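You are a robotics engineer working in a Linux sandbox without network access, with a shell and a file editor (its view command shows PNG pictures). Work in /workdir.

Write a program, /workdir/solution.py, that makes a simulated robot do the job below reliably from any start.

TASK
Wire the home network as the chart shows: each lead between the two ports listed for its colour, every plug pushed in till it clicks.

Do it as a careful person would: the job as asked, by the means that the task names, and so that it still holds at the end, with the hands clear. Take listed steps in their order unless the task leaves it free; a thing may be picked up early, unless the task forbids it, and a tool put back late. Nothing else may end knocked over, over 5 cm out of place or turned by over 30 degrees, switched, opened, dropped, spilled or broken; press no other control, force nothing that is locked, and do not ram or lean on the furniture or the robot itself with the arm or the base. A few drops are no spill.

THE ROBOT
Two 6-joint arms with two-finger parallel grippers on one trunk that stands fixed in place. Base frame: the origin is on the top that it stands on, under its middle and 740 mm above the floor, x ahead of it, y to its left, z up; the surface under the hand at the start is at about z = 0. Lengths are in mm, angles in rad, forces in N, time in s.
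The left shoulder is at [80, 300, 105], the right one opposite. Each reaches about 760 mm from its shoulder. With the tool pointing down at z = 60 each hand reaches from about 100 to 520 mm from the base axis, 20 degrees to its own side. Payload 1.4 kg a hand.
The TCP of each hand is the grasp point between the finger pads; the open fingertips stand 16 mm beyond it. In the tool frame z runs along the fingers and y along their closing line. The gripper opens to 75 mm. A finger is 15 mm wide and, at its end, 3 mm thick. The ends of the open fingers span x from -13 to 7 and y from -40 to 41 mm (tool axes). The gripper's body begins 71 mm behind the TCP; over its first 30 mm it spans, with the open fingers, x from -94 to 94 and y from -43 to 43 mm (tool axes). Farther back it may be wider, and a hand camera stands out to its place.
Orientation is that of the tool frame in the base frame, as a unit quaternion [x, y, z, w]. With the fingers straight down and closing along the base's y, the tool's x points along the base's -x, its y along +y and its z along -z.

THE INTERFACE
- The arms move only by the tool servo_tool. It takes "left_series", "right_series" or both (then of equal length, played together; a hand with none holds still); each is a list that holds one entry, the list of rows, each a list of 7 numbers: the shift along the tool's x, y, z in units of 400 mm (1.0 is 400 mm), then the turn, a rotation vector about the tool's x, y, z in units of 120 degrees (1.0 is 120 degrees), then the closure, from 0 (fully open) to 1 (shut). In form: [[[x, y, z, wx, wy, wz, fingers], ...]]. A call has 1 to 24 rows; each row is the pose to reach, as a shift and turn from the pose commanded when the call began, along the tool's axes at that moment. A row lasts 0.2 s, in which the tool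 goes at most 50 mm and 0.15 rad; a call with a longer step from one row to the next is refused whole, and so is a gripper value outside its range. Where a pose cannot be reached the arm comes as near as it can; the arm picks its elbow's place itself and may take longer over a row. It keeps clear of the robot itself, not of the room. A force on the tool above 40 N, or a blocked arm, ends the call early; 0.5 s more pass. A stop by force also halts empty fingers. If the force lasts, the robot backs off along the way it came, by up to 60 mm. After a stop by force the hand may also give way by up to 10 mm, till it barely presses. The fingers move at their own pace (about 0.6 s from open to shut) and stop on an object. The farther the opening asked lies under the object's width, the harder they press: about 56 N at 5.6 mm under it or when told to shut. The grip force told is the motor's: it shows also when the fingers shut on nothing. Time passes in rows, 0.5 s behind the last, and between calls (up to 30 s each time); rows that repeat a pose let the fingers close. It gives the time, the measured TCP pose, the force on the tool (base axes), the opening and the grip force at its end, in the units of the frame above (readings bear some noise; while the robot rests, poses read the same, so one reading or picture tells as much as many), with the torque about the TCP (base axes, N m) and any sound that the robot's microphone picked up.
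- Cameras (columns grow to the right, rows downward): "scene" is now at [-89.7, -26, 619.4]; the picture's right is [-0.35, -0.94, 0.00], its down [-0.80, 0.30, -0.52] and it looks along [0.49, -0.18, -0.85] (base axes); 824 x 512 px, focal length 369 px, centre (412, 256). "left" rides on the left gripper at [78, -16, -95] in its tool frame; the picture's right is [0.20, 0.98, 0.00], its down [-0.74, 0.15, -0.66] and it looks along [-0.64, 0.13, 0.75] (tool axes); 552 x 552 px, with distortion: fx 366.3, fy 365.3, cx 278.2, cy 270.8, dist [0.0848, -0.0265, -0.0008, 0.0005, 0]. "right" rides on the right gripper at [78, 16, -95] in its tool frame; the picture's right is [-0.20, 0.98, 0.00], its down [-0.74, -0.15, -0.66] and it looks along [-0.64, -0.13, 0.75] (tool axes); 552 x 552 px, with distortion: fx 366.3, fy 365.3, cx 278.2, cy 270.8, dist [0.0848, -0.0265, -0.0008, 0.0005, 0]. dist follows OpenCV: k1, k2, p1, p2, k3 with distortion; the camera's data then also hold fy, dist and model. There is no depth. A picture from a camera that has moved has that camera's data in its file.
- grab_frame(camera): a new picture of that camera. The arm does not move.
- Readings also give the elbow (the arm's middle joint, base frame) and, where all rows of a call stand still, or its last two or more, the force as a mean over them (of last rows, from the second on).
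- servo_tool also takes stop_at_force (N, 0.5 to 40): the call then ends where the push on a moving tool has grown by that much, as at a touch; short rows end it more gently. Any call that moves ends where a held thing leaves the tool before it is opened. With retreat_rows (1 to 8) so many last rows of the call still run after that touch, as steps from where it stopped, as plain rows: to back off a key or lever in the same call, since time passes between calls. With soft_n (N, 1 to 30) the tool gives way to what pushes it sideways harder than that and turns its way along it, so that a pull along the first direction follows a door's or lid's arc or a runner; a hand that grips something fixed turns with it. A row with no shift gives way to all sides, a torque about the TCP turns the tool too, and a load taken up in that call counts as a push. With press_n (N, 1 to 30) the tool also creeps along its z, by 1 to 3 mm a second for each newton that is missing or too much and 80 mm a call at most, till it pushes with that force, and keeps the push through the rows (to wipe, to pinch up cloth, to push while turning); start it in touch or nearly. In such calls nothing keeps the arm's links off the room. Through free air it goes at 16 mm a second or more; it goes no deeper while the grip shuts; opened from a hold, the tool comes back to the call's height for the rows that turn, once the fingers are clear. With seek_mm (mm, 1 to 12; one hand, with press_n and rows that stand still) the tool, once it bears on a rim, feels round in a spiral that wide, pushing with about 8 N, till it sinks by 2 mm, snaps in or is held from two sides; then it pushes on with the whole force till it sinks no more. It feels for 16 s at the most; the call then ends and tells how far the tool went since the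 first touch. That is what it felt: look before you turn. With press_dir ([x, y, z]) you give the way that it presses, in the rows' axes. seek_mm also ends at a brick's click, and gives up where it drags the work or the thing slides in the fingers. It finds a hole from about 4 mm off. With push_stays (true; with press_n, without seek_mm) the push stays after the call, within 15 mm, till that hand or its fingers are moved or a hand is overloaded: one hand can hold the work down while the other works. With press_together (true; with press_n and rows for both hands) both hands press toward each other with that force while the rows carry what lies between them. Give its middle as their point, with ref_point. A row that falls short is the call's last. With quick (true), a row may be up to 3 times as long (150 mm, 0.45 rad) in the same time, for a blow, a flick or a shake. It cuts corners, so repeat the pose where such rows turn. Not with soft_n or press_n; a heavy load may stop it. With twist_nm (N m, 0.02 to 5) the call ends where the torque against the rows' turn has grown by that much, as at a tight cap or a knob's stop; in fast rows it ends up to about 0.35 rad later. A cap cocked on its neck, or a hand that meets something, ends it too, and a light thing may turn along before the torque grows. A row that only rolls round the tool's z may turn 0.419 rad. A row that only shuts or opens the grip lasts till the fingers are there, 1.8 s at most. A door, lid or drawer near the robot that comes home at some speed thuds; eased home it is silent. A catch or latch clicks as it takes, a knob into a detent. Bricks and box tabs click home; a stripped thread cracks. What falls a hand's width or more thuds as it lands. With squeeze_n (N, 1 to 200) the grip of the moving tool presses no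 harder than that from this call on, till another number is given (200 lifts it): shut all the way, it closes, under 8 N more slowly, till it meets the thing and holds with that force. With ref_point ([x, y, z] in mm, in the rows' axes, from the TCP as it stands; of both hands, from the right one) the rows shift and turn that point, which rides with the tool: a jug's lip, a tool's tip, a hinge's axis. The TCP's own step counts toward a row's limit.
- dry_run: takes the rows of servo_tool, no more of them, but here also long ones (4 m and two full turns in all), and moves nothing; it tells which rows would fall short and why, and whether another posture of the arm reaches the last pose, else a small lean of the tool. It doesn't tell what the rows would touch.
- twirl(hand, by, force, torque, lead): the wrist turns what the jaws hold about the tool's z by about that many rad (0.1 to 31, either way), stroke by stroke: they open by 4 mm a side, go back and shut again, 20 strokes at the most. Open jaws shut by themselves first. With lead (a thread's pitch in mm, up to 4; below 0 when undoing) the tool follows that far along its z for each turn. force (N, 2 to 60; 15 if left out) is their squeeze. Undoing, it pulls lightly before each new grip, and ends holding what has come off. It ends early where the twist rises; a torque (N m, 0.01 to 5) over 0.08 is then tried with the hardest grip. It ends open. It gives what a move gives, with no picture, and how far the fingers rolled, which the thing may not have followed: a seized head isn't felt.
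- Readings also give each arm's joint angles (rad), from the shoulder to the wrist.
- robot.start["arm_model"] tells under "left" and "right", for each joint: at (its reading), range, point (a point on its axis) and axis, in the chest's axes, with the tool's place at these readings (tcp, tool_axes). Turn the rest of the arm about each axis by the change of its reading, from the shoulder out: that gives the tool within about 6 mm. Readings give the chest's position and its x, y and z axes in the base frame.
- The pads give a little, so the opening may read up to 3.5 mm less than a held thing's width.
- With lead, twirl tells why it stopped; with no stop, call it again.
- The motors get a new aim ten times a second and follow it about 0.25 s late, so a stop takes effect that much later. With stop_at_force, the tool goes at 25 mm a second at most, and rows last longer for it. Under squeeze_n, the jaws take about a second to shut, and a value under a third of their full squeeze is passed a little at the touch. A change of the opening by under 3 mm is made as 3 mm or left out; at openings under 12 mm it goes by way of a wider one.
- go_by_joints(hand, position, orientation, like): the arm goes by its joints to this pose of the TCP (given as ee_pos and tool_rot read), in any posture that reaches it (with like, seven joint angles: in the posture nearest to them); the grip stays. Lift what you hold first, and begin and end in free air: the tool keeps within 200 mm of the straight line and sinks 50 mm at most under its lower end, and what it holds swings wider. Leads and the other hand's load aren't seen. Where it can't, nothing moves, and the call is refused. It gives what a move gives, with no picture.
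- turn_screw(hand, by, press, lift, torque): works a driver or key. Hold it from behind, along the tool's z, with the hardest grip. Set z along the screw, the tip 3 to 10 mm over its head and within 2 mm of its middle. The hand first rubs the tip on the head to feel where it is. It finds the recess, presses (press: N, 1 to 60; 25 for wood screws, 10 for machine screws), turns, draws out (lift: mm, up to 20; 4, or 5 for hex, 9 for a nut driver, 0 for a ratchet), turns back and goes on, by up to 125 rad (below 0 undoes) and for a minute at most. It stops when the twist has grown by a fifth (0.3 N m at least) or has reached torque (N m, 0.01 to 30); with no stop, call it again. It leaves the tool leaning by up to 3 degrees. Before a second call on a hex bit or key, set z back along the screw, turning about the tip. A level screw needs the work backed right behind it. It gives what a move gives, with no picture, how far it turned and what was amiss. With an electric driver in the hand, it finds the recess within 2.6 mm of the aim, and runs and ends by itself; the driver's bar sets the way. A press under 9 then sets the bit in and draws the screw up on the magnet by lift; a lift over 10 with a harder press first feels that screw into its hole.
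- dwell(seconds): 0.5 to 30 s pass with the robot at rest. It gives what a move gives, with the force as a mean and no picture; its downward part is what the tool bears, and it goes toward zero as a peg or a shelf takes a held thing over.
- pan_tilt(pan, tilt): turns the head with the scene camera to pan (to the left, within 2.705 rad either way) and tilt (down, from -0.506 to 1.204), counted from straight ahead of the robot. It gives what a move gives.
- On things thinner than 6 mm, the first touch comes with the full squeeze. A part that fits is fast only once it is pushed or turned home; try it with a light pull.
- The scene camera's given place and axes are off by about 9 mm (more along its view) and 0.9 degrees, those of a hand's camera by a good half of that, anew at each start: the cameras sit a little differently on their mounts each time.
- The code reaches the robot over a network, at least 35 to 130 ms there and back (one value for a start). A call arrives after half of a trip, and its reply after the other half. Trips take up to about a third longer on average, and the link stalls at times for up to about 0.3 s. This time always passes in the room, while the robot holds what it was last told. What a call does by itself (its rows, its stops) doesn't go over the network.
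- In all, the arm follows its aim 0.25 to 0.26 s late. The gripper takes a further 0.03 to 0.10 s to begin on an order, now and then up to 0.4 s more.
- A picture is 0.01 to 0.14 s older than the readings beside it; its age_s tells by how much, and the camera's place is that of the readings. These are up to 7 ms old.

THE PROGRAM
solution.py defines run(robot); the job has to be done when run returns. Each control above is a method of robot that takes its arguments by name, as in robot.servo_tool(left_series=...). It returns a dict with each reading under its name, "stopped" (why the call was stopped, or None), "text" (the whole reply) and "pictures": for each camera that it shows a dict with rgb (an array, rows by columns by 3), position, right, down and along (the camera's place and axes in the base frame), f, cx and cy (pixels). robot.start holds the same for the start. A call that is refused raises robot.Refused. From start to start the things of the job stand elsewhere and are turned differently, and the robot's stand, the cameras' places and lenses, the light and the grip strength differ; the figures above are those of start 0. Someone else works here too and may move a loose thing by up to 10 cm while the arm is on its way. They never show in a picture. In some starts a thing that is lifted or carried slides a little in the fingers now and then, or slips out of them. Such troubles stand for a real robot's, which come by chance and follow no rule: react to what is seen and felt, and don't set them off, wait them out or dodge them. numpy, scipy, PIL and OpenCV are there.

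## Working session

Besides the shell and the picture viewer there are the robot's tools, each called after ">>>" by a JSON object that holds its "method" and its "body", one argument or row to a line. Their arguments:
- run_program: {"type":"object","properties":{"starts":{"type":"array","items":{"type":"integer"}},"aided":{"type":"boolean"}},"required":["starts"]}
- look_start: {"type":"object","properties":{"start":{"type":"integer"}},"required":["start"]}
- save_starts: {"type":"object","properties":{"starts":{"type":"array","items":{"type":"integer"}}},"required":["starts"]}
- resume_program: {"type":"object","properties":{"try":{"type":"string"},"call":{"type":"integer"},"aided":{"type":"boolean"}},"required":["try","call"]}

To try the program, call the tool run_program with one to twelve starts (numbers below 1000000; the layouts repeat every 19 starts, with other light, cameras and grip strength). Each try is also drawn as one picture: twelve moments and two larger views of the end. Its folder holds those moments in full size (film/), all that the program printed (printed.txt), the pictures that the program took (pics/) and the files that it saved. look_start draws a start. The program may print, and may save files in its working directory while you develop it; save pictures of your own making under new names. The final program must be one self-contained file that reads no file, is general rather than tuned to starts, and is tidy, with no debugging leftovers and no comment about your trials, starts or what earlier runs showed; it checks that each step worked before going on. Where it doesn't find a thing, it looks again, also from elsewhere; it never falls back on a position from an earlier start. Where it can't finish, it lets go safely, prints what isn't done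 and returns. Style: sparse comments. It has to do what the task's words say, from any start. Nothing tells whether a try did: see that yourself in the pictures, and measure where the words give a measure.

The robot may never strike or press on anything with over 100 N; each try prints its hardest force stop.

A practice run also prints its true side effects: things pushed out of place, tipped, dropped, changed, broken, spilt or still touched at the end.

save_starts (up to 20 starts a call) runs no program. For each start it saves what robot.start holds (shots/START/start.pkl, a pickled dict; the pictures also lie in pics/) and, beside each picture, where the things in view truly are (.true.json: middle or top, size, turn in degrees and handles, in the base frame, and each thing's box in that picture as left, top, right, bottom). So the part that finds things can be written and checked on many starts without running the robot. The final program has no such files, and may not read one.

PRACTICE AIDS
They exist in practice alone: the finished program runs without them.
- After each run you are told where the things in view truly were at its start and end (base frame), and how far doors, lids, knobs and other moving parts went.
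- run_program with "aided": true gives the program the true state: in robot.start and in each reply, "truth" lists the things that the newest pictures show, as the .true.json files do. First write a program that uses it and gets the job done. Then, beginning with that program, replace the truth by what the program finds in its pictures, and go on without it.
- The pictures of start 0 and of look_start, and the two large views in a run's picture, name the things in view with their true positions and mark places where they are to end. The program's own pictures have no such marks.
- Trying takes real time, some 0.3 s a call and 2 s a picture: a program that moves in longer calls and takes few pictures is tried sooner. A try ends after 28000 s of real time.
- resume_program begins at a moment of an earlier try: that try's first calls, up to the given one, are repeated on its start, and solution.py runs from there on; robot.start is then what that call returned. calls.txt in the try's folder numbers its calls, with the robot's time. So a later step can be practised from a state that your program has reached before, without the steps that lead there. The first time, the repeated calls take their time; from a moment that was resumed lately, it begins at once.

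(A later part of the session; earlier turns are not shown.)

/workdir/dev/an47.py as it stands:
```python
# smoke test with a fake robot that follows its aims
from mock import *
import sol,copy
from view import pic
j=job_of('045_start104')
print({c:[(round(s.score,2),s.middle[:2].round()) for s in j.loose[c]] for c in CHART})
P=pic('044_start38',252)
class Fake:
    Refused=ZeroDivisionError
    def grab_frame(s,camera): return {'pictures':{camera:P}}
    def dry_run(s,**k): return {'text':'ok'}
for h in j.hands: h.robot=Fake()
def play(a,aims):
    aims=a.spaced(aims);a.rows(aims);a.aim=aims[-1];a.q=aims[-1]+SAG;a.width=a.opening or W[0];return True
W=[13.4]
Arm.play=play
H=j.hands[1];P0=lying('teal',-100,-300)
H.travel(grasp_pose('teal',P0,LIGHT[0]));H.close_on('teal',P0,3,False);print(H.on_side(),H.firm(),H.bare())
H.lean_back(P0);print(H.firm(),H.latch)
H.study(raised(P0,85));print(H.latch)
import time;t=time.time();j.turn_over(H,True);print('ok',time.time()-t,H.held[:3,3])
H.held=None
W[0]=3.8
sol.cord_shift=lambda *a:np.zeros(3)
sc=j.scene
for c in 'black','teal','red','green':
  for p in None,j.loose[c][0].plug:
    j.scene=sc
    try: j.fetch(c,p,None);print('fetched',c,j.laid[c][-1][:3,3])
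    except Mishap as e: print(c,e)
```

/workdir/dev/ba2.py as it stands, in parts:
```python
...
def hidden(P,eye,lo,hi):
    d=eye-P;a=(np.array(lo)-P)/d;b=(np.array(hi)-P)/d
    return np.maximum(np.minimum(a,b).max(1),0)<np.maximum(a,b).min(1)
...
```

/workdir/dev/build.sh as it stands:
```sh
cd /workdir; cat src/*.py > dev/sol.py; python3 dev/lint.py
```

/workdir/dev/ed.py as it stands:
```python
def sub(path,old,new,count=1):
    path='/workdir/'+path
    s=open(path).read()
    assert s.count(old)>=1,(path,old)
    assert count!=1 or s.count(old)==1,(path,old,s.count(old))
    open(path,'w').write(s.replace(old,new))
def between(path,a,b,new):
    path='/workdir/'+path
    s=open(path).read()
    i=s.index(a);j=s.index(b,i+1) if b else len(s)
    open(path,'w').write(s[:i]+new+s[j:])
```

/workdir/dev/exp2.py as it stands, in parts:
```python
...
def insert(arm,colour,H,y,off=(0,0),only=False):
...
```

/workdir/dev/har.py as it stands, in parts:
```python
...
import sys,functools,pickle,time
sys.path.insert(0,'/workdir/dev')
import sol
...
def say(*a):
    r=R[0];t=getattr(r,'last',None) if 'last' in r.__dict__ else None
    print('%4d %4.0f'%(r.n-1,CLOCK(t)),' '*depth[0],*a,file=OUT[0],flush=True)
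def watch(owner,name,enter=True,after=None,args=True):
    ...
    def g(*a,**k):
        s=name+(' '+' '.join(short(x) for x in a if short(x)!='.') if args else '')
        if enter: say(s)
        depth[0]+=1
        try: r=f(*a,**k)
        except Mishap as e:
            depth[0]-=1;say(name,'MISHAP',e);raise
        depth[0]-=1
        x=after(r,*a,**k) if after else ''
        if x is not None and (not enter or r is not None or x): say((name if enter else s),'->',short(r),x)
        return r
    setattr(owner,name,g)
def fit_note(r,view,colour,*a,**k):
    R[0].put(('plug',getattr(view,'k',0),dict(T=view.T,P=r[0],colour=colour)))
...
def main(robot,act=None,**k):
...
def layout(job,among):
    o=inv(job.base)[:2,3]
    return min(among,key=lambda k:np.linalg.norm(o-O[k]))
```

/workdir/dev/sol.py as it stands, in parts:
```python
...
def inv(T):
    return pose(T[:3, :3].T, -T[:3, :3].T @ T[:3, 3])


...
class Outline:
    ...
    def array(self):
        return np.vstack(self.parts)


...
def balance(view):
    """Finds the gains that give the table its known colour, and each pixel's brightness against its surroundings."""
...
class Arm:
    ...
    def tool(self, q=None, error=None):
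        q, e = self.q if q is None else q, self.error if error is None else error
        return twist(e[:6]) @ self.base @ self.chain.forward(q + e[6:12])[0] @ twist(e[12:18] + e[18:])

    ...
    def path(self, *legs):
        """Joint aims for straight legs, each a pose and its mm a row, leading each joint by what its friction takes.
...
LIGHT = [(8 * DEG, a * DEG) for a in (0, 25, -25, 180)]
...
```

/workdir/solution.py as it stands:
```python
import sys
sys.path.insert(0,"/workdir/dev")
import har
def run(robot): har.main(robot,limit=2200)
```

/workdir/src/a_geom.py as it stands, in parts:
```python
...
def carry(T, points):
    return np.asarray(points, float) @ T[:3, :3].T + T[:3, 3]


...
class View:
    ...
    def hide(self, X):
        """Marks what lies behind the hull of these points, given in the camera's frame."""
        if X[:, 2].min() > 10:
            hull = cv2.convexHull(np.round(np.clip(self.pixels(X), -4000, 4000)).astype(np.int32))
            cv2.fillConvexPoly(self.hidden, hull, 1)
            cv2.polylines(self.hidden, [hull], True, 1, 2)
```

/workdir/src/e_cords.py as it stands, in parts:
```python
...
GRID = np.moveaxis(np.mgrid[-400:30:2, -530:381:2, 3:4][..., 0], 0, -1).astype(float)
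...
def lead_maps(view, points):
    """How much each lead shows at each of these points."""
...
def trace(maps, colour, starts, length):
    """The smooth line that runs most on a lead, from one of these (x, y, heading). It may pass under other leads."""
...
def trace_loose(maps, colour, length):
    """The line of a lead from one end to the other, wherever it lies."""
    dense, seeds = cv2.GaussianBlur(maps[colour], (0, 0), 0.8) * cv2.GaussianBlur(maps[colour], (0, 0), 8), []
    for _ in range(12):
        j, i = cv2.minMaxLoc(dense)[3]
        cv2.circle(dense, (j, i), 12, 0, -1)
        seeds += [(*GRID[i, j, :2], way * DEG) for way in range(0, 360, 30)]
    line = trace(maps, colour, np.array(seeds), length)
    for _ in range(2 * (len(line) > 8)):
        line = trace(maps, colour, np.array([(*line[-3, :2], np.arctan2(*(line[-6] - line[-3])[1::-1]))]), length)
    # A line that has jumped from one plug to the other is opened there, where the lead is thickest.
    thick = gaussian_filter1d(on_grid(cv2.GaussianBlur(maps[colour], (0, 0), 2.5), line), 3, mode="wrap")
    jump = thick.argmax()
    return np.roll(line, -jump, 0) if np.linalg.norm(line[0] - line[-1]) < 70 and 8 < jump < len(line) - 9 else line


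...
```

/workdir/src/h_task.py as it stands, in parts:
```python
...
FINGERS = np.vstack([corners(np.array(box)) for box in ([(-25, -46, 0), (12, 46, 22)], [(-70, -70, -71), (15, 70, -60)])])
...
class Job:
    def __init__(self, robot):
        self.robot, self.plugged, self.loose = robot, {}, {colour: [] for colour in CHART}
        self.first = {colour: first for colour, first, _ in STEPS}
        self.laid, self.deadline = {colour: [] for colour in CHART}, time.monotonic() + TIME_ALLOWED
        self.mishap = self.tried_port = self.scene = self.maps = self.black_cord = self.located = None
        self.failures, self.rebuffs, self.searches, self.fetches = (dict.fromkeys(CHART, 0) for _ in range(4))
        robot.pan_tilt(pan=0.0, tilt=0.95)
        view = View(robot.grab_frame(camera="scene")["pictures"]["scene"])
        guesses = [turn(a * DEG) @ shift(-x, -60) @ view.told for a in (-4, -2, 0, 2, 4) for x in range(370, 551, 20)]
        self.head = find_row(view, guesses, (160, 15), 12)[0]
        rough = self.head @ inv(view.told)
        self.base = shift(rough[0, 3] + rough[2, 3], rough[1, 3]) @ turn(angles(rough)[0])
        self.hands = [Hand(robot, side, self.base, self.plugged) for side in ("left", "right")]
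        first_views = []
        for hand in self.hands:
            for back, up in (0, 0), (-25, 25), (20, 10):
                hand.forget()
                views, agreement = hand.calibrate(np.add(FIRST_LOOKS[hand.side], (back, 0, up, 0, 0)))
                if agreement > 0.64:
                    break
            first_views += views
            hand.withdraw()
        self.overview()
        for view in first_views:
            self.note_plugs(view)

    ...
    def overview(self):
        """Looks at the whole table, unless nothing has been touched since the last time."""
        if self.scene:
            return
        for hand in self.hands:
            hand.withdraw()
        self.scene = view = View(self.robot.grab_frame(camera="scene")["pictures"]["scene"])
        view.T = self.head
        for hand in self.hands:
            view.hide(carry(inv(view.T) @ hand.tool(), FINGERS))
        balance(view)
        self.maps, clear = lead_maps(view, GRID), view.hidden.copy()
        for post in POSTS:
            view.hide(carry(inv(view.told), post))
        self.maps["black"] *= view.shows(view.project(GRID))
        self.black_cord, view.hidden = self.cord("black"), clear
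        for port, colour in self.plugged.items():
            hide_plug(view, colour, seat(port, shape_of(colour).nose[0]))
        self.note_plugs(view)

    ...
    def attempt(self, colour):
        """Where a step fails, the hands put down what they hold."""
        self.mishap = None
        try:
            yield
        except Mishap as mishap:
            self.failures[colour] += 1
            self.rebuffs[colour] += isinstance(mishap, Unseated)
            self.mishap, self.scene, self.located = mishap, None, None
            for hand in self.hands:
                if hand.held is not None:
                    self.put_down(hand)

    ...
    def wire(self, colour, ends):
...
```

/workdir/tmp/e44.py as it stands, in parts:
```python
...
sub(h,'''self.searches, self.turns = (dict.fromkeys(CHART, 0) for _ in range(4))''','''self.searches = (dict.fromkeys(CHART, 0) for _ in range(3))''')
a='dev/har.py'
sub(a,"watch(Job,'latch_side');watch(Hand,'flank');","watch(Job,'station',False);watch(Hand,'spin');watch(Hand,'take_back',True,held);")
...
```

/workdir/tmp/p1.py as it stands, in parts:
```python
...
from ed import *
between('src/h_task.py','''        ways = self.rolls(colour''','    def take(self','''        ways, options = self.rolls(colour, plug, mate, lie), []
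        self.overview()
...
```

```bash
cd /workdir && cat > /tmp/e1.py <<'EOF'
import sys; sys.path.insert(0,'/workdir/dev')
from ed import *
sub('src/h_task.py','''        for hand in self.hands:
            view.hide(carry(inv(view.T) @ hand.tool(), FINGERS))
        balance(view)
        self.maps, clear = lead_maps(view, GRID), view.hidden.copy()
''','''        balance(view)
        self.maps = lead_maps(view, GRID)
        for hand in self.hands:
            view.hide(carry(inv(view.T) @ hand.tool(), FINGERS))
        clear = view.hidden.copy()
''')
sub('src/e_cords.py','''    for _ in range(2 * (len(line) > 8)):
        line = trace(maps, colour, np.array([(*line[-3, :2], np.arctan2(*(line[-6] - line[-3])[1::-1]))]), length)
''','''    for _ in range(2 * (len(line) > 16)):
        back = trace(maps, colour, np.array([(*line[-3, :2], np.arctan2(*(line[-6] - line[-3])[1::-1]))]), length)
        line = back if len(back) > 0.7 * len(line) else line
''')
EOF
python3 /tmp/e1.py && sh dev/build.sh && cd dev && rm ../tmp/job_045_start104.pkl && python3 an47.py
```

```text
{'red': [(np.float64(1.0), array([-57., 195.])), (np.float64(1.0), array([-75., 158.]))], 'yellow': [(np.float64(1.0), array([-53., 267.])), (np.float64(0.89), array([-29., 300.]))], 'green': [(np.float64(1.0), array([-27., -97.])), (np.float64(1.0), array([-22., -57.]))], 'orange': [(np.float64(1.0), array([-52.,  94.])), (np.float64(0.96), array([-68.,  58.]))], 'blue': [(np.float64(0.87), array([-28., -21.])), (np.float64(0.84), array([-26.,  19.]))], 'pink': [(np.float64(1.0), array([ -55., -291.])), (np.float64(1.0), array([ -40., -330.])), (np.float64(0.13), array([-145., -296.]))], 'purple': [(np.float64(1.0), array([-105., -183.])), (np.float64(1.0), array([-114., -223.]))], 'teal': [(np.float64(1.0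), array([ -56., -448.])), (np.float64(0.83), array([ -53., -486.]))], 'black': [(np.float64(1.0), array([-154., -350.])), (0.35, array([-167., -308.])), (0.35, array([-181., -348.])), (np.float64(0.22), array([-152., -309.]))]}
False False 11
True [np.float64(2.0424793788364957)]
[np.float64(2.0424793788364957), np.float64(2.0424793788364957)]
ok 0.44150710105895996 [-26.05  -0.    26.42]
black the cord is out of reach
fetched black [-112.   -384.      4.45]
fetched teal [-128. -440.    6.]
fetched teal [-144. -456.    6.]
fetched red [-92. 256.   6.]
fetched red [-72. 244.   6.]
fetched green [-188.  -88.    6.]
fetched green [-204. -104.    6.]
```

```bash
cd /workdir && cat > /tmp/e1.py <<'EOF'
import sys; sys.path.insert(0,'/workdir/dev')
from ed import *
sub('src/h_task.py','''        except Mishap as mishap:
            self.failures''','''        except (Mishap, ValueError, IndexError) as mishap:
            self.failures''')
sub('src/h_task.py','"""Where a step fails, the hands put down what they hold."""','"""Where a step fails, or a picture makes no sense, the hands put down what they hold."""')
sub('dev/har.py','''            depth[0]-=1;say(name,'MISHAP',e);raise
''','''            depth[0]-=1;say(name,'MISHAP',e);raise
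        except Exception as e:
            import traceback
            depth[0]-=1;say(name,'MISHAP BUG',repr(e))
            if not hasattr(e,'told'): e.told=1;print('BUG',traceback.format_exc()[-600:])
            raise
''')
EOF
python3 /tmp/e1.py && sh dev/build.sh && cat > dev/x46.py <<'EOF'
import har
from har import *
def act(job):
    job.wire('pink',2);job.overview();job.wire('teal',1);job.overview()
    ways=Job.ways
    Job.ways=lambda s,c,p,holds,y:ways(s,c,p,[LIGHT[0]],y)
    L=layout(job,range(19))
    job.wire('black' if L%2 else 'blue',2)
def run(robot): har.main(robot,act,limit=400)
EOF
printf 'import sys\nsys.path.insert(0,"/workdir/dev")\nfrom x46 import run\n' > solution.py
```

```text
(no output)
```

>>> {"method": "run_program", "body": {
  "starts": [96,97,103,104,105,106,108,109,110,111,112,113]
}}

```text
start 96: the program ran to its end; ended at 402 s after 234 calls; force stops 0; side effects: none; picture: runs/046_start96/film.png
truly, at the start (base frame, mm): red patch lead middle [249.0, 241.0, 5.0]; red plug middle [344.0, 231.0, 6.0], turned -109.0 degrees; red plug middle [338.0, 194.0, 6.0], turned -108.0 degrees; yellow patch lead middle [263.0, 292.0, 5.0]; yellow plug middle [360.0, 320.0, 6.0], turned -84.0 degrees; yellow plug middle [358.0, 282.0, 6.0], turned -83.0 degrees; green patch lead middle [160.0, 8.0, 3.0]; green plug middle [268.0, -23.0, 6.0], turned -115.0 degrees; green plug middle [251.0, -59.0, 6.0], turned -116.0 degrees; orange patch lead middle [210.0, 140.0, 3.0]; orange plug middle [322.0, 152.0, 6.0], turned -94.0 degrees; orange plug middle [319.0, 112.0, 6.0], turned -94.0 degrees; blue patch lead middle [184.0, 38.0, 7.0]; blue plug middle [291.0, 73.0, 6.0], turned -82.0 degrees; blue plug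 middle [297.0, 35.0, 7.0], turned -83.0 degrees; pink patch lead middle [236.0, -245.0, 3.0]
truly, at the end (base frame, mm): red patch lead middle [249.0, 241.0, 5.0]; red plug middle [344.0, 231.0, 6.0], turned -109.0 degrees; red plug middle [338.0, 194.0, 6.0], turned -108.0 degrees; yellow patch lead middle [263.0, 292.0, 5.0]; yellow plug middle [360.0, 320.0, 6.0], turned -84.0 degrees; yellow plug middle [358.0, 282.0, 6.0], turned -83.0 degrees; green patch lead middle [160.0, 8.0, 3.0]; green plug middle [268.0, -23.0, 6.0], turned -115.0 degrees; green plug middle [251.0, -59.0, 6.0], turned -116.0 degrees; orange patch lead middle [210.0, 140.0, 3.0]; orange plug middle [322.0, 152.0, 6.0], turned -94.0 degrees; orange plug middle [319.0, 112.0, 6.0], turned -94.0 degrees; blue patch lead middle [184.0, 38.0, 7.0]; blue plug middle [291.0, 73.0, 6.0], turned -82.0 degrees; blue plug middle [297.0, 35.0, 7.0], turned -83.0 degrees; pink patch lead middle [289.0, -125.0, 16.0]
TIME LIMIT
plugged 3 failures {'black': 2} cpu 61 clock 398

start 97: the program ran to its end; ended at 403 s after 215 calls; force stops 0; side effects: none; picture: runs/046_start97/film.png
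truly, at the start (base frame, mm): red patch lead middle [260.0, 237.0, 5.0]; red plug middle [348.0, 284.0, 6.0], turned -73.0 degrees; red plug middle [357.0, 244.0, 6.0], turned -74.0 degrees; yellow patch lead middle [190.0, 345.0, 3.0]; yellow plug middle [288.0, 353.0, 6.0], turned -97.0 degrees; yellow plug middle [283.0, 313.0, 6.0], turned -97.0 degrees; green patch lead middle [214.0, 1.0, 3.0]; green plug middle [323.0, 31.0, 6.0], turned -86.0 degrees; green plug middle [325.0, -15.0, 6.0], turned -87.0 degrees; orange patch lead middle [246.0, 184.0, 5.0]; orange plug middle [356.0, 201.0, 6.0], turned -92.0 degrees; orange plug middle [358.0, 160.0, 6.0], turned -91.0 degrees; blue patch lead middle [290.0, 38.0, 4.0]; blue plug middle [408.0, 34.0, 6.0], turned -100.0 degrees; blue plug middle [387.0, -11.0, 6.0], turned -102.0 degrees; pink patch lead middle [200.0, -230.0, 3.0]
truly, at the end (base frame, mm): red patch lead middle [260.0, 237.0, 5.0]; red plug middle [348.0, 284.0, 6.0], turned -73.0 degrees; red plug middle [357.0, 244.0, 6.0], turned -74.0 degrees; yellow patch lead middle [190.0, 345.0, 3.0]; yellow plug middle [288.0, 353.0, 6.0], turned -97.0 degrees; yellow plug middle [283.0, 313.0, 6.0], turned -97.0 degrees; green patch lead middle [207.0, 2.0, 3.0]; green plug middle [321.0, 31.0, 6.0], turned -85.0 degrees; green plug middle [315.0, -15.0, 6.0], turned -83.0 degrees; orange patch lead middle [246.0, 184.0, 5.0]; orange plug middle [356.0, 201.0, 6.0], turned -92.0 degrees; orange plug middle [358.0, 160.0, 6.0], turned -91.0 degrees; blue patch lead middle [292.0, -153.0, 17.0]; blue plug middle [428.0, -171.0, 28.0], turned -90.0 degrees; blue plug middle [230.0, -31.0, 15.0], turned 23.0 degrees; pink patch lead middle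 [338.0, -75.0, 17.0]
TIME LIMIT
plugged 4 failures {} cpu 47 clock 397

start 103: the program ran to its end; ended at 415 s after 235 calls; force stops 0; side effects: none; picture: runs/046_start103/film.png
truly, at the start (base frame, mm): red patch lead middle [339.0, 275.0, 3.0]; red plug middle [435.0, 295.0, 6.0], turned -90.0 degrees; red plug middle [435.0, 255.0, 6.0], turned -90.0 degrees; yellow patch lead middle [366.0, 334.0, 3.0]; yellow plug middle [456.0, 373.0, 6.0], turned -79.0 degrees; yellow plug middle [464.0, 334.0, 6.0], turned -79.0 degrees; green patch lead middle [274.0, 51.0, 6.0]; green plug middle [378.0, 14.0, 6.0], turned -121.0 degrees; green plug middle [362.0, -23.0, 6.0], turned -121.0 degrees; orange patch lead middle [299.0, 117.0, 15.0]; orange plug middle [386.0, 187.0, 8.0], turned -141.0 degrees; orange plug middle [400.0, 161.0, 7.0], turned -154.0 degrees; blue patch lead middle [352.0, 104.0, 3.0]; blue plug middle [461.0, 76.0, 6.0], turned -114.0 degrees; blue plug middle [444.0, 40.0, 6.0], turned -114.0 degrees; pink patch lead middle [335.0, -270.0, 5.0]
truly, at the end (base frame, mm): red patch lead middle [339.0, 275.0, 3.0]; red plug middle [435.0, 295.0, 6.0], turned -90.0 degrees; red plug middle [435.0, 255.0, 6.0], turned -90.0 degrees; yellow patch lead middle [366.0, 334.0, 3.0]; yellow plug middle [456.0, 373.0, 6.0], turned -79.0 degrees; yellow plug middle [464.0, 334.0, 6.0], turned -79.0 degrees; green patch lead middle [273.0, 50.0, 5.0]; green plug middle [378.0, 14.0, 6.0], turned -120.0 degrees; green plug middle [362.0, -23.0, 6.0], turned -121.0 degrees; orange patch lead middle [283.0, 135.0, 4.0]; orange plug middle [377.0, 194.0, 6.0], turned -68.0 degrees; orange plug middle [387.0,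 176.0, 6.0], turned -61.0 degrees; blue patch lead middle [259.0, 190.0, 5.0]; blue plug middle [319.0, 86.0, 6.0], turned 40.0 degrees; blue plug middle [333.0, 121.0, 7.0], turned 30.0 degrees; pink patch lead middle [389.0, -78.0, 17.0]
TIME LIMIT
plugged 3 failures {} cpu 54 clock 392

start 104: the program ran to its end; ended at 402 s after 223 calls; force stops 0; side effects: none; picture: runs/046_start104/film.png
truly, at the start (base frame, mm): red patch lead middle [285.0, 262.0, 3.0]; red plug middle [380.0, 238.0, 6.0], turned -116.0 degrees; red plug middle [363.0, 202.0, 6.0], turned -116.0 degrees; yellow patch lead middle [326.0, 379.0, 5.0]; yellow plug middle [408.0, 343.0, 6.0], turned -126.0 degrees; yellow plug middle [385.0, 311.0, 6.0], turned -126.0 degrees; green patch lead middle [302.0, -23.0, 3.0]; green plug middle [414.0, -13.0, 6.0], turned -95.0 degrees; green plug middle [411.0, -52.0, 6.0], turned -95.0 degrees; orange patch lead middle [276.0, 167.0, 3.0]; orange plug middle [386.0, 139.0, 6.0], turned -115.0 degrees; orange plug middle [369.0, 102.0, 6.0], turned -115.0 degrees; blue patch lead middle [301.0, 46.0, 3.0]; blue plug middle [412.0, 63.0, 6.0], turned -92.0 degrees; blue plug middle [411.0, 23.0, 6.0], turned -92.0 degrees; pink patch lead middle [290.0, -250.0, 4.0]
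truly, at the end (base frame, mm): red patch lead middle [285.0, 262.0, 3.0]; red plug middle [380.0, 238.0, 6.0], turned -116.0 degrees; red plug middle [363.0, 202.0, 6.0], turned -116.0 degrees; yellow patch lead middle [326.0, 379.0, 5.0]; yellow plug middle [408.0, 343.0, 6.0], turned -126.0 degrees; yellow plug middle [385.0, 311.0, 6.0], turned -126.0 degrees; green patch lead middle [302.0, -23.0, 3.0]; green plug middle [414.0, -13.0, 6.0], turned -95.0 degrees; green plug middle [411.0, -52.0, 6.0], turned -95.0 degrees; orange patch lead middle [276.0, 167.0, 3.0]; orange plug middle [386.0, 139.0, 6.0], turned -115.0 degrees; orange plug middle [369.0, 102.0, 6.0], turned -115.0 degrees; blue patch lead middle [276.0, -149.0, 13.0]; blue plug middle [250.0, 18.0, 8.0], turned -10.0 degrees; blue plug middle [428.0, -221.0, 28.0], turned -90.0 degrees; pink patch lead middle [346.0, -119.0, 18.0]
TIME LIMIT
plugged 4 failures {} cpu 51 clock 395

start 105: the program ran to its end; ended at 406 s after 245 calls; force stops 0; side effects: none; picture: runs/046_start105/film.png
truly, at the start (base frame, mm): red patch lead middle [315.0, 219.0, 3.0]; red plug middle [410.0, 241.0, 6.0], turned -89.0 degrees; red plug middle [411.0, 201.0, 6.0], turned -89.0 degrees; yellow patch lead middle [310.0, 297.0, 3.0]; yellow plug middle [393.0, 349.0, 6.0], turned -70.0 degrees; yellow plug middle [407.0, 312.0, 6.0], turned -70.0 degrees; green patch lead middle [218.0, -48.0, 3.0]; green plug middle [328.0, -26.0, 6.0], turned -89.0 degrees; green plug middle [329.0, -66.0, 6.0], turned -89.0 degrees; orange patch lead middle [250.0, 75.0, 3.0]; orange plug middle [339.0, 145.0, 6.0], turned -62.0 degrees; orange plug middle [358.0, 110.0, 6.0], turned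 -62.0 degrees; blue patch lead middle [301.0, -44.0, 9.0]; blue plug middle [375.0, 40.0, 6.0], turned -54.0 degrees; blue plug middle [399.0, 7.0, 6.0], turned -54.0 degrees; pink patch lead middle [301.0, -284.0, 7.0]
truly, at the end (base frame, mm): red patch lead middle [315.0, 219.0, 3.0]; red plug middle [410.0, 241.0, 6.0], turned -89.0 degrees; red plug middle [411.0, 201.0, 6.0], turned -89.0 degrees; yellow patch lead middle [310.0, 297.0, 3.0]; yellow plug middle [393.0, 349.0, 6.0], turned -70.0 degrees; yellow plug middle [407.0, 312.0, 6.0], turned -70.0 degrees; green patch lead middle [218.0, -48.0, 3.0]; green plug middle [328.0, -26.0, 6.0], turned -89.0 degrees; green plug middle [329.0, -66.0, 6.0], turned -89.0 degrees; orange patch lead middle [250.0, 75.0, 3.0]; orange plug middle [339.0, 145.0, 6.0], turned -62.0 degrees; orange plug middle [358.0, 110.0, 6.0], turned -62.0 degrees; blue patch lead middle [300.0, -42.0, 8.0]; blue plug middle [375.0, 40.0, 6.0], turned -55.0 degrees; blue plug middle [399.0, 8.0, 6.0], turned -54.0 degrees; pink patch lead middle [338.0, -128.0, 21.0]
TIME LIMIT
plugged 3 failures {'black': 2} cpu 51 clock 400

start 106: the program ran to its end; ended at 410 s after 225 calls; force stops 0; side effects: none; picture: runs/046_start106/film.png
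truly, at the start (base frame, mm): red patch lead middle [300.0, 281.0, 3.0]; red plug middle [398.0, 278.0, 6.0], turned -104.0 degrees; red plug middle [388.0, 239.0, 6.0], turned -103.0 degrees; yellow patch lead middle [233.0, 302.0, 5.0]; yellow plug middle [315.0, 362.0, 6.0], turned -64.0 degrees; yellow plug middle [330.0, 309.0, 8.0], turned -71.0 degrees; green patch lead middle [256.0, -13.0, 4.0]; green plug middle [358.0, 35.0, 7.0], turned -75.0 degrees; green plug middle [369.0, -4.0, 6.0], turned -75.0 degrees; orange patch lead middle [298.0, 184.0, 3.0]; orange plug middle [411.0, 189.0, 6.0], turned -98.0 degrees; orange plug middle [405.0, 149.0, 6.0], turned -98.0 degrees; blue patch lead middle [350.0, 29.0, 3.0]; blue plug middle [453.0, 75.0, 6.0], turned -76.0 degrees; blue plug middle [463.0, 36.0, 6.0], turned -76.0 degrees; pink patch lead middle [315.0, -207.0, 3.0]
truly, at the end (base frame, mm): red patch lead middle [300.0, 281.0, 3.0]; red plug middle [398.0, 278.0, 6.0], turned -104.0 degrees; red plug middle [388.0, 239.0, 6.0], turned -103.0 degrees; yellow patch lead middle [233.0, 302.0, 5.0]; yellow plug middle [315.0, 362.0, 6.0], turned -64.0 degrees; yellow plug middle [330.0, 309.0, 8.0], turned -71.0 degrees; green patch lead middle [206.0, 38.0, 4.0]; green plug middle [315.0, 34.0, 7.0], turned -105.0 degrees; green plug middle [315.0, 2.0, 6.0], turned -100.0 degrees; orange patch lead middle [298.0, 184.0, 3.0]; orange plug middle [411.0, 189.0, 6.0], turned -98.0 degrees; orange plug middle [405.0, 149.0, 6.0], turned -98.0 degrees; blue patch lead middle [252.0, 16.0, 9.0]; blue plug middle [316.0, 107.0, 7.0], turned 146.0 degrees; blue plug middle [357.0, 49.0, 12.0], turned 126.0 degrees; pink patch lead middle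 [391.0, -72.0, 19.0]
TIME LIMIT
plugged 3 failures {} cpu 50 clock 408

start 108: the program ran to its end; ended at 406 s after 230 calls; force stops 0; side effects: none; picture: runs/046_start108/film.png
truly, at the start (base frame, mm): red patch lead middle [295.0, 224.0, 20.0]; red plug middle [392.0, 219.0, 9.0], turned 177.0 degrees; red plug middle [378.0, 180.0, 7.0], turned -152.0 degrees; yellow patch lead middle [317.0, 263.0, 3.0]; yellow plug middle [397.0, 319.0, 6.0], turned -68.0 degrees; yellow plug middle [413.0, 282.0, 6.0], turned -67.0 degrees; green patch lead middle [228.0, -40.0, 4.0]; green plug middle [341.0, -24.0, 6.0], turned -89.0 degrees; green plug middle [337.0, -53.0, 6.0], turned -86.0 degrees; orange patch lead middle [241.0, 129.0, 3.0]; orange plug middle [352.0, 152.0, 6.0], turned -89.0 degrees; orange plug middle [353.0, 112.0, 6.0], turned -89.0 degrees; blue patch lead middle [290.0, 9.0, 3.0]; blue plug middle [387.0, 56.0, 6.0], turned -64.0 degrees; blue plug middle [405.0, 20.0, 6.0], turned -64.0 degrees; pink patch lead middle [304.0, -180.0, 3.0]
truly, at the end (base frame, mm): red patch lead middle [295.0, 224.0, 20.0]; red plug middle [392.0, 219.0, 9.0], turned 177.0 degrees; red plug middle [378.0, 180.0, 7.0], turned -152.0 degrees; yellow patch lead middle [317.0, 263.0, 3.0]; yellow plug middle [397.0, 319.0, 6.0], turned -68.0 degrees; yellow plug middle [413.0, 282.0, 6.0], turned -67.0 degrees; green patch lead middle [228.0, -40.0, 4.0]; green plug middle [341.0, -24.0, 6.0], turned -89.0 degrees; green plug middle [337.0, -53.0, 6.0], turned -86.0 degrees; orange patch lead middle [241.0, 129.0, 3.0]; orange plug middle [352.0, 152.0, 6.0], turned -89.0 degrees; orange plug middle [353.0, 112.0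, 6.0], turned -89.0 degrees; blue patch lead middle [290.0, 9.0, 3.0]; blue plug middle [387.0, 56.0, 6.0], turned -64.0 degrees; blue plug middle [405.0, 20.0, 6.0], turned -64.0 degrees; pink patch lead middle [338.0, -127.0, 20.0]
TIME LIMIT
plugged 3 failures {'black': 1} cpu 48 clock 404

start 109: the program ran to its end; ended at 407 s after 225 calls; force stops 0; side effects: none; picture: runs/046_start109/film.png
truly, at the start (base frame, mm): red patch lead middle [365.0, 255.0, 3.0]; red plug middle [462.0, 235.0, 6.0], turned -113.0 degrees; red plug middle [445.0, 199.0, 6.0], turned -115.0 degrees; yellow patch lead middle [258.0, 287.0, 4.0]; yellow plug middle [340.0, 339.0, 6.0], turned -69.0 degrees; yellow plug middle [353.0, 308.0, 6.0], turned -66.0 degrees; green patch lead middle [317.0, -66.0, 3.0]; green plug middle [421.0, -34.0, 6.0], turned -74.0 degrees; green plug middle [431.0, -73.0, 6.0], turned -74.0 degrees; orange patch lead middle [280.0, 125.0, 4.0]; orange plug middle [394.0, 145.0, 6.0], turned -86.0 degrees; orange plug middle [387.0, 123.0, 6.0], turned -79.0 degrees; blue patch lead middle [282.0, 73.0, 4.0]; blue plug middle [393.0, 69.0, 6.0], turned -102.0 degrees; blue plug middle [389.0, 31.0, 6.0], turned -102.0 degrees; pink patch lead middle [337.0, -262.0, 3.0]
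truly, at the end (base frame, mm): red patch lead middle [365.0, 255.0, 3.0]; red plug middle [462.0, 235.0, 6.0], turned -113.0 degrees; red plug middle [445.0, 199.0, 6.0], turned -115.0 degrees; yellow patch lead middle [258.0, 287.0, 4.0]; yellow plug middle [340.0, 339.0, 6.0], turned -69.0 degrees; yellow plug middle [353.0, 308.0, 6.0], turned -66.0 degrees; green patch lead middle [317.0, -67.0, 3.0]; green plug middle [421.0, -34.0, 6.0], turned -73.0 degrees; green plug middle [431.0, -73.0, 6.0], turned -75.0 degrees; orange patch lead middle [356.0, -21.0, 7.0]; orange plug middle [358.0, 100.0, 6.0], turned -13.0 degrees; orange plug middle [444.0, 57.0, 6.0], turned -34.0 degrees; blue patch lead middle [352.0, -148.0, 18.0]; blue plug middle [388.0, 4.0, 7.0], turned -23.0 degrees; blue plug middle [478.0, -221.0, 28.0], turned -91.0 degrees; pink patch lead middle [389.0, -128.0, 19.0]
TIME LIMIT
plugged 4 failures {'teal': 1} cpu 48 clock 404

start 110: the program ran to its end; ended at 405 s after 217 calls; force stops 0; side effects: none; picture: runs/046_start110/film.png
truly, at the start (base frame, mm): red patch lead middle [303.0, 148.0, 3.0]; red plug middle [398.0, 174.0, 6.0], turned -86.0 degrees; red plug middle [400.0, 135.0, 6.0], turned -86.0 degrees; yellow patch lead middle [340.0, 288.0, 3.0]; yellow plug middle [436.0, 307.0, 6.0], turned -90.0 degrees; yellow plug middle [436.0, 267.0, 6.0], turned -90.0 degrees; green patch lead middle [306.0, -95.0, 4.0]; green plug middle [405.0, -46.0, 6.0], turned -79.0 degrees; green plug middle [424.0, -101.0, 7.0], turned -84.0 degrees; orange patch lead middle [281.0, 71.0, 3.0]; orange plug middle [393.0, 96.0, 6.0], turned -86.0 degrees; orange plug middle [391.0, 55.0, 6.0], turned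 -86.0 degrees; blue patch lead middle [316.0, 45.0, 5.0]; blue plug middle [432.0, 17.0, 6.0], turned -111.0 degrees; blue plug middle [401.0, -21.0, 6.0], turned -113.0 degrees; pink patch lead middle [354.0, -295.0, 3.0]
truly, at the end (base frame, mm): red patch lead middle [303.0, 148.0, 3.0]; red plug middle [398.0, 174.0, 6.0], turned -86.0 degrees; red plug middle [400.0, 135.0, 6.0], turned -86.0 degrees; yellow patch lead middle [340.0, 288.0, 3.0]; yellow plug middle [436.0, 307.0, 6.0], turned -90.0 degrees; yellow plug middle [436.0, 267.0, 6.0], turned -90.0 degrees; green patch lead middle [335.0, -90.0, 4.0]; green plug middle [444.0, -47.0, 6.0], turned -78.0 degrees; green plug middle [446.0, -102.0, 6.0], turned -82.0 degrees; orange patch lead middle [303.0, -93.0, 7.0]; orange plug middle [279.0, 35.0, 6.0], turned -16.0 degrees; orange plug middle [423.0, -33.0, 9.0], turned -32.0 degrees; blue patch lead middle [379.0, -162.0, 18.0]; blue plug middle [459.0, -21.0, 10.0], turned -52.0 degrees; blue plug middle [478.0, -270.0, 28.0], turned -92.0 degrees; pink patch lead middle [390.0, -176.0, 18.0]
TIME LIMIT
plugged 4 failures {} cpu 47 clock 395

start 111: the program ran to its end; ended at 411 s after 220 calls; force stops 0; side effects: none; picture: runs/046_start111/film.png
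truly, at the start (base frame, mm): red patch lead middle [349.0, 224.0, 3.0]; red plug middle [444.0, 248.0, 6.0], turned -88.0 degrees; red plug middle [446.0, 208.0, 6.0], turned -88.0 degrees; yellow patch lead middle [361.0, 321.0, 3.0]; yellow plug middle [445.0, 371.0, 6.0], turned -71.0 degrees; yellow plug middle [458.0, 333.0, 6.0], turned -71.0 degrees; green patch lead middle [316.0, -15.0, 3.0]; green plug middle [426.0, -29.0, 6.0], turned -109.0 degrees; green plug middle [416.0, -68.0, 6.0], turned -109.0 degrees; orange patch lead middle [293.0, 165.0, 3.0]; orange plug middle [406.0, 169.0, 6.0], turned -98.0 degrees; orange plug middle [400.0, 129.0, 6.0], turned -98.0 degrees; blue patch lead middle [313.0, 65.0, 3.0]; blue plug middle [429.0, 65.0, 6.0], turned -97.0 degrees; blue plug middle [417.0, 34.0, 6.0], turned -96.0 degrees; pink patch lead middle [273.0, -249.0, 3.0]
truly, at the end (base frame, mm): red patch lead middle [349.0, 224.0, 3.0]; red plug middle [444.0, 248.0, 6.0], turned -88.0 degrees; red plug middle [446.0, 208.0, 6.0], turned -88.0 degrees; yellow patch lead middle [361.0, 321.0, 3.0]; yellow plug middle [445.0, 371.0, 6.0], turned -71.0 degrees; yellow plug middle [458.0, 333.0, 6.0], turned -71.0 degrees; green patch lead middle [316.0, -15.0, 3.0]; green plug middle [426.0, -29.0, 6.0], turned -109.0 degrees; green plug middle [417.0, -68.0, 6.0], turned -110.0 degrees; orange patch lead middle [293.0, 165.0, 3.0]; orange plug middle [406.0, 169.0, 6.0], turned -98.0 degrees; orange plug middle [400.0, 129.0, 6.0], turned -98.0 degrees; blue patch lead middle [191.0, -41.0, 3.0]; blue plug middle [279.0, 44.0, 6.0], turned -58.0 degrees; blue plug middle [310.0, -67.0, 6.0], turned -90.0 degrees; pink patch lead middle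 [390.0, -128.0, 16.0]
TIME LIMIT
plugged 3 failures {} cpu 49 clock 408

start 112: the program ran to its end; ended at 410 s after 237 calls; force stops 0; side effects: none; picture: runs/046_start112/film.png
truly, at the start (base frame, mm): red patch lead middle [208.0, 223.0, 6.0]; red plug middle [305.0, 218.0, 7.0], turned -107.0 degrees; red plug middle [296.0, 177.0, 7.0], turned -106.0 degrees; yellow patch lead middle [295.0, 244.0, 3.0]; yellow plug middle [375.0, 270.0, 6.0], turned -61.0 degrees; yellow plug middle [394.0, 235.0, 6.0], turned -63.0 degrees; green patch lead middle [286.0, -54.0, 3.0]; green plug middle [395.0, -24.0, 6.0], turned -84.0 degrees; green plug middle [399.0, -63.0, 6.0], turned -84.0 degrees; orange patch lead middle [292.0, 181.0, 3.0]; orange plug middle [400.0, 145.0, 6.0], turned -119.0 degrees; orange plug middle [380.0, 110.0, 6.0], turned -119.0 degrees; blue patch lead middle [279.0, 69.0, 3.0]; blue plug middle [392.0, 65.0, 6.0], turned -102.0 degrees; blue plug middle [383.0, 26.0, 6.0], turned -102.0 degrees; pink patch lead middle [250.0, -198.0, 3.0]
truly, at the end (base frame, mm): red patch lead middle [208.0, 223.0, 6.0]; red plug middle [305.0, 218.0, 7.0], turned -107.0 degrees; red plug middle [296.0, 177.0, 7.0], turned -106.0 degrees; yellow patch lead middle [295.0, 244.0, 3.0]; yellow plug middle [375.0, 270.0, 6.0], turned -61.0 degrees; yellow plug middle [394.0, 235.0, 6.0], turned -63.0 degrees; green patch lead middle [286.0, -54.0, 3.0]; green plug middle [395.0, -24.0, 6.0], turned -84.0 degrees; green plug middle [399.0, -63.0, 6.0], turned -84.0 degrees; orange patch lead middle [292.0, 181.0, 3.0]; orange plug middle [400.0, 145.0, 6.0], turned -119.0 degrees; orange plug middle [380.0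, 110.0, 6.0], turned -119.0 degrees; blue patch lead middle [279.0, 69.0, 3.0]; blue plug middle [392.0, 65.0, 6.0], turned -102.0 degrees; blue plug middle [383.0, 26.0, 6.0], turned -102.0 degrees; pink patch lead middle [339.0, -128.0, 19.0]
TIME LIMIT
plugged 4 failures {'black': 1} cpu 50 clock 400

start 113: the program ran to its end; ended at 404 s after 239 calls; force stops 0; side effects: none; picture: runs/046_start113/film.png
truly, at the start (base frame, mm): red patch lead middle [253.0, 301.0, 3.0]; red plug middle [346.0, 270.0, 6.0], turned -121.0 degrees; red plug middle [325.0, 235.0, 6.0], turned -121.0 degrees; yellow patch lead middle [365.0, 295.0, 3.0]; yellow plug middle [451.0, 308.0, 6.0], turned -75.0 degrees; yellow plug middle [462.0, 269.0, 6.0], turned -75.0 degrees; green patch lead middle [311.0, 14.0, 3.0]; green plug middle [421.0, 41.0, 6.0], turned -87.0 degrees; green plug middle [423.0, 1.0, 6.0], turned -87.0 degrees; orange patch lead middle [327.0, 133.0, 4.0]; orange plug middle [420.0, 207.0, 6.0], turned -59.0 degrees; orange plug middle [430.0, 163.0, 6.0], turned -58.0 degrees; blue patch lead middle [279.0, 102.0, 3.0]; blue plug middle [393.0, 116.0, 6.0], turned -92.0 degrees; blue plug middle [385.0, 60.0, 6.0], turned -101.0 degrees; pink patch lead middle [272.0, -173.0, 3.0]
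truly, at the end (base frame, mm): red patch lead middle [253.0, 301.0, 3.0]; red plug middle [346.0, 270.0, 6.0], turned -121.0 degrees; red plug middle [325.0, 235.0, 6.0], turned -121.0 degrees; yellow patch lead middle [365.0, 295.0, 3.0]; yellow plug middle [451.0, 308.0, 6.0], turned -75.0 degrees; yellow plug middle [462.0, 269.0, 6.0], turned -75.0 degrees; green patch lead middle [311.0, 14.0, 3.0]; green plug middle [421.0, 41.0, 6.0], turned -87.0 degrees; green plug middle [423.0, 1.0, 6.0], turned -87.0 degrees; orange patch lead middle [327.0, 133.0, 4.0]; orange plug middle [420.0, 207.0, 6.0], turned -59.0 degrees; orange plug middle [430.0, 163.0, 6.0], turned -58.0 degrees; blue patch lead middle [279.0, 102.0, 3.0]; blue plug middle [393.0, 116.0, 6.0], turned -92.0 degrees; blue plug middle [385.0, 60.0, 6.0], turned -101.0 degrees; pink patch lead middle [390.0, -78.0, 15.0]
TIME LIMIT
plugged 3 failures {'black': 1} cpu 48 clock 394
```

```bash
cd /workdir && cat dev/sus.sh && sh dev/sus.sh 046 30 260
```

```text
# sh dev/sus.sh NNN [count] [width]
cd /workdir; for d in $(ls -d runs/$1_start* | sort -V); do echo "== ${d#runs/} $(grep -h plugged $d/printed.txt | cut -c1-11)"; python3 dev/su.py ${d#runs/} 0 ${2:-40} | cut -c1-${3:-300}; done
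== 046_start96 plugged 3 f
ok 143 pin>sw6
204 pink R <-56 -224 6|-44 -2> w16.0 BEAR13.8 > paE*
271 teal R <-68 -436 7|-9 -2> room2.1 w13.8 > sw8*
356 black R <-101 -358 4|3 1> light at6 shallow COV L L L w0.0@12 w0.0@12 w0.0@12 w0.0@12 !!pick:grip missed
686 black R <-100 -334 4|8 -0> light at1 COV L w15.8@9 STOP !!plug_end:slipped
823 black R <-94 -330 7|13 0> light at-1 room2.9 COV L L L w15.5@9 lay<-80 -404 4|0 0>
889 black R <-85 -313 3|19 1> light at6 shallow COV L L L w21.0@8
== 046_start97 plugged 4 f
ok 143 pin>sw6 pin>paE tea>sw8
317 blue FETCH <-27 -111 4|-13 0> w4.0 lay<-184 12 6|0 0>
363 blue R <-179 -24 2|-12 1> light room0.7 l0.9 w11.9 LEAN<-180 -44 6|0 0> BEAR11.9 l1.0 held<29 -1 4|0 4> STATION<-185 -30 110|90 -30> SPIN01 w0.0 w7.0 w14.1 STUDY l3.6 l3.5 > paD*
== 046_start103 plugged 3 f
ok 172 pin>sw6 pin>paE tea>sw8
344 blue FETCH <-24 -65 6|-25 -3> w4.0 lay<-200 36 6|0 0>
380 blue L <-162 39 8|19 1> light at8 l0.6 w13.9 l0.4 lay<-164 0 6|0 0>
423 blue L <-167 5 4|3 -1> light at8 l0.3 w13.7 lay<-144 -12 6|0 0>
464 blue L <-197 45 4|5 -2> light at6 shallow l0.4 w14.0@4 LEAN<-200 84 6|0 0> BEAR13.9 l0.5 held<29 0 3|-1 4> STUDY l1.2 l0.8 STATION<-185 -5 110|-76 -30> SPIN10 w7.4 w11.2 SPIN10
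== 046_start104 plugged 4 f
ok 160 pin>sw6
220 pink R <-78 -252 1|-36 8> room-1.3 w13.9 > paE*
ok 270 tea>sw8
334 blue R <-9 -22 10|-2 -1> light !!fingers:no room for fing
345 blue L <-9 -22 10|-2 -1> light !!fingers:no room for fing
352 blue FETCH <-9 -22 10|-2 -1> w3.4 lay<-184 -8 6|0 0>
395 blue R <-149 -8 3|-2 -3> light room-0.8 l1.0 w11.6 LEAN<-148 -20 6|0 0> BEAR11.6 held<24 -2 4|-2 4> STATION<-185 20 110|90 -30> SPIN01 w7.0 w13.7 STUDY l3.6 l3.1 > paD*
== 046_start105 plugged 3 f
ok 167 pin>sw6 pin>paE tea>sw8
327 black R <-131 -382 5|-13 2> light w15.5@5 LEAN<-116 -392 4|0 0> BEAR15.5 held<37 0 1|-0 4> > baUSB !!plug_in:has shifted betw lay<-116 -392 4|0 0> short:baUSB=inf
404 black R <-112 -393 0|-3 1> light w15.8 LEAN<-92 -392 4|0 0> BEAR15.8 held<28 0 2|-0 4> > baUSB,,.,,.,,.,,.,,.,,.,,.,,., !!plug_in:missed its port lay<-92 -392 4|0 0> short:baUSB=inf
522 black R <-98 -385 3|4 2> light w15.8 LEAN<-72 -380 4|0 0>
== 046_start106 plugged 3 f
ok 157 pin>sw6 pin>paE tea>sw8
327 blue FETCH <-4 -53 6|13 -1> w0.0@6 w3.5 lay<-184 12 6|0 0>
417 blue R <-176 -7 5|-10 -1> light l0.8 w13.6 LEAN<-156 16 6|0 0> BEAR13.6 l0.8 held<29 0 13|1 -12> STUDY l0.6 l1.0 STATION<-185 20 110|104 -30> SPIN10 w7.3 w11.5 SPIN10 w10.8 w13.6 STUDY l2.3 l3.9
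== 046_start108 plugged 3 f
ok 164 pin>sw6 pin>paE tea>sw8
339 black R <-96 -369 2|-22 1> light COV w16.0 LEAN<-80 -372 4|0 0> BEAR15.6 held<26 -0 2|-0 4> > baUSB,,,,.,,.,,.,,.,,.,,., !!plug_in:missed its port lay<-80 -372 4|0 0> short:baUSB=inf
449 black R <-86 -365 4|6 1> light COV w15.6 LEAN<-64 -388 4|0 0> BEAR16.0 held<28 0 6|0 1> > baUSB,,.,... push STOP
== 046_start109 plugged 4 f
ok 154 pin>sw6 pin>paE
268 teal R <-165 -426 6|-13 -1> at-1 w16.3 BEAR16.3 w13.5@12 > sw8,, STOP., !!plug_in:slipped short:sw8=9.41 MEND sw8 push.*
364 blue R <-78 -18 6|-12 -2> light l0.5 w13.8 LEAN<-184 -4 6|0 0> BEAR13.8 held<28 -0 12|0 -10> > paD,,.,... push.*
457 blue L <-102 29 3|54 1> light COV l0.8 w13.9 l0.7 LEAN<-88 0 6|55 0> BEAR13.7 held<31 0 4|-1 4> (thud, thud)
== 046_start110 plugged 4 f
ok 145 pin>sw6 pin>paE tea>sw8
326 blue R <-67 -25 6|-23 -2> light at-1 room3.5 l0.9 w13.9 l0.9 LEAN<-184 -12 6|0 0> BEAR13.6 held<36 -0 4|0 4> > paD,,.,... push*
415 blue R <-62 32 5|46 -3> light at12 l0.5 w13.6 l0.6 LEAN<-228 -24 6|100 0> BEAR13.9 held<19 -0 4|1 7> > sw5,,.,... push
== 046_start111 plugged 3 f
166 pink R <-87 -251 4|10 -2> at6 shallow w15.4@3 BEAR13.4 > sw6*
255 pink R <-94 -281 4|-64 -2> at12 w13.8 > paE,,.,... push*
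324 teal R <-132 -412 4|2 -2> w13.8 > sw8,,...*
397 blue L <-51 -13 7|-7 -1> light l0.8 w13.8 lay<-184 12 6|0 0>
440 blue R <-180 7 7|-10 -1> light l0.9 w13.8 l0.5 LEAN<-156 -8 6|0 0> BEAR13.8 held<30 0 14|0 -14> STATION<-185 20 110|90 -30> SPIN00 w10.9 w13.4 STUDY l3.9 l2.8 (thud)
== 046_start112 plugged 4 f
ok 149 pin>sw6 pin>paE tea>sw8
315 black R <-125 -374 3|10 2> light w15.7 LEAN<-120 -388 4|0 0> BEAR15.9 held<21 -0 10|0 -4> > baUSB*
587 black R <-102 -332 1|64 0> light w15.9 LEAN<-148 -288 4|85 0> BEAR15.7 held<25 -0 8|0 -5> > seUSB,,.,,.,,.,,.,,,,, !!plug_in:missed its port lay<-148 -288 4|85 0>
== 046_start113 plugged 3 f
155 pink R <-85 -244 7|2 -0> at6 shallow w13.4@3 > sw6*
223 pink R <-94 -274 4|-64 -0> at12 w13.8 > paE,,,.,... push*
ok 295 tea>sw8
347 black R <-67 -368 4|12 1> light w15.8 LEAN<-72 -368 4|0 0> BEAR15.6 held<27 -0 2|0 4> > baUSB,,.,,.,,.,,.,,.,,.,,.,,., !!plug_in:missed its port lay<-72 -368 4|0 0> short:baUSB=inf
517 black R <-58 -370 14|-3 -6> light room-0.8 w16.0@13 LEAN<-112 -384 4|0 0> BEAR15.8 held<27 -0 1|0 4> > baUSB,
```

```bash
cd /workdir && sed -n '/^ 404/,/^ 475/p' runs/046_start105/trace.txt | cut -c1-200; cat dev/hp.py dev/mv.py
```

```text
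 404  263   locate -> (<-107.4 -349.1 0.3 | -0 1 1>,<-111.8 -393.2 0.4 | -3 1 -0>) 
 404  263   pick R black <-111.8 -393.2 0.4 | -3 1 -0> (0.14,0.00) True
 409  263    fingers -> (3,False,0.00,26.80,5.46) 
 410  278    table -1.1 -> -0.5
 412  278    look R False -> . NOT PLACED
 413  278    latch_up -> 0.34 
 416  282    shut R 4 -> None w 15.8 z -0.2
 418  284    shut R 20 -> None w 15.5 z -0.4
 420  284    look R False -> . NOT PLACED
 421  284    refit R -> (<-115.6 -392.1 3.4 | -2 1 0>,0.71) held <24.1 0.2 14.1 | -0 -21 0>
 421  284    latch_up -> 0.46 
 423  286   lean_back R <-92.0 -392.0 4.5 | 0 0 0>
 426  295    bear_down R 5 -> None w 15.8 z -0.2
 428  297    shut R 20 -> None w 15.1 z -0.1
 432  297    refit R -> (<-90.5 -391.6 3.6 | 0 -1 -0>,0.47) held <27.8 0.1 2.1 | -0 4 0>
 432  297    latch_up -> 2.13 
 432  297   lean_back -> None held <27.8 0.1 2.1 | -0 4 0>
 436  303   plug_in R backup USB
 441  303    refit R -> (<-17.1 -470.1 39.6 | -0 -0 0>,0.45) held <27.9 0.1 2.4 | -0 3 0>
 444  303     offset R backup USB -> [-1.12 -1.45 12.04] 
 445  309    gauge R backup USB -> None held <29.5 -0.1 1.8 | -0 3 0>
 448  309    offset R backup USB -> [0.66 -1.15 -0.50] 
 449  316    rock R backup USB 12 4 2 0 -> True -242.0
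 451  316    offset R backup USB -> [1.49 -0.88 -0.70] 
 454  316    offset R backup USB -> [1.17 -0.43 0.55] 
 455  322    rock R backup USB 12 4 2 0 -> True -249.0
 457  322    offset R backup USB -> [1.39 -0.40 0.73] 
 460  322    offset R backup USB -> [1.08 0.68 0.50] 
 461  330    rock R backup USB 12 4 2 0 -> True -247.0
 463  330    offset R backup USB -> [1.45 0.80 0.71] 
 466  330    offset R backup USB -> [0.80 -0.45 -1.43] 
 467  336    rock R backup USB 12 4 2 0 -> True -242.0
 469  336    offset R backup USB -> [1.28 -0.34 -1.17] 
 472  336    offset R backup USB -> [1.36 1.21 -0.23] 
 473  343    rock R backup USB 12 4 2 0 -> True -243.0
 475  343    offset R backup USB -> [1.50 1.21 0.02] 
# python3 hp.py cols half run:from:to ... : crops round the TCP of all hand pictures in a range
from view import *
ims=[];lab=[];h=int(sys.argv[2])
for a in sys.argv[3:]:
    s,lo,hi=a.split(':');run=f"{os.environ['R']}_start{s}"
    for k in range(int(lo),min(int(hi)+1,len(log(run)))):
        e=log(run)[k]
        if e[0]=='grab_frame' and e[1]['camera']!='scene':
            im=img(run,k)[300-h:300+h,275-h:275+h];im=np.uint8(255*(im/255.)**float(os.environ.get('G',0.7)))
            ims.append(cv2.resize(im,(230,230),interpolation=cv2.INTER_CUBIC));lab.append(f"{s}:{k}{e[1]['camera'][0]}")
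tile(ims,int(sys.argv[1]),labels=lab)
# python3 mv.py cols scale NN:k:k-k ... : whole pictures (the last at or before k, or all in a range)
from view import *
import view
cols=int(sys.argv[1]);sc=float(sys.argv[2]);ims=[];lab=[]
for a in sys.argv[3:]:
    run,*r=a.split(':');run=run if '_' in run else os.environ['R']+'_start'+run;L=log(run);ks=[]
    for x in r:
        if '-' in x: lo,hi=map(int,x.split('-'));ks+=[k for k in range(lo,min(hi+1,len(L))) if L[k][0]=='grab_frame']
        else:
            k=min(int(x),len(L)-1)
            while L[k][0] not in('grab_frame','gap'): k-=1
            ks+=[k]*(L[k][0]!='gap')
    for k in ks:
        i=img(run,k);i=np.uint8(255*(i/255.)**float(os.environ.get('G',1)));f=sc*552/i.shape[1];ims.append(cv2.resize(i,None,fx=f,fy=f,interpolation=cv2.INTER_AREA));lab.append(f'{run[9:]}:{k}')
    view._c.clear()
tile(ims,cols,labels=lab)
```

```bash
cd /workdir/dev && R=046 G=0.55 python3 hp.py 6 90 105:327:352 105:410:452 112:318:352
```

```text
(no output)
```

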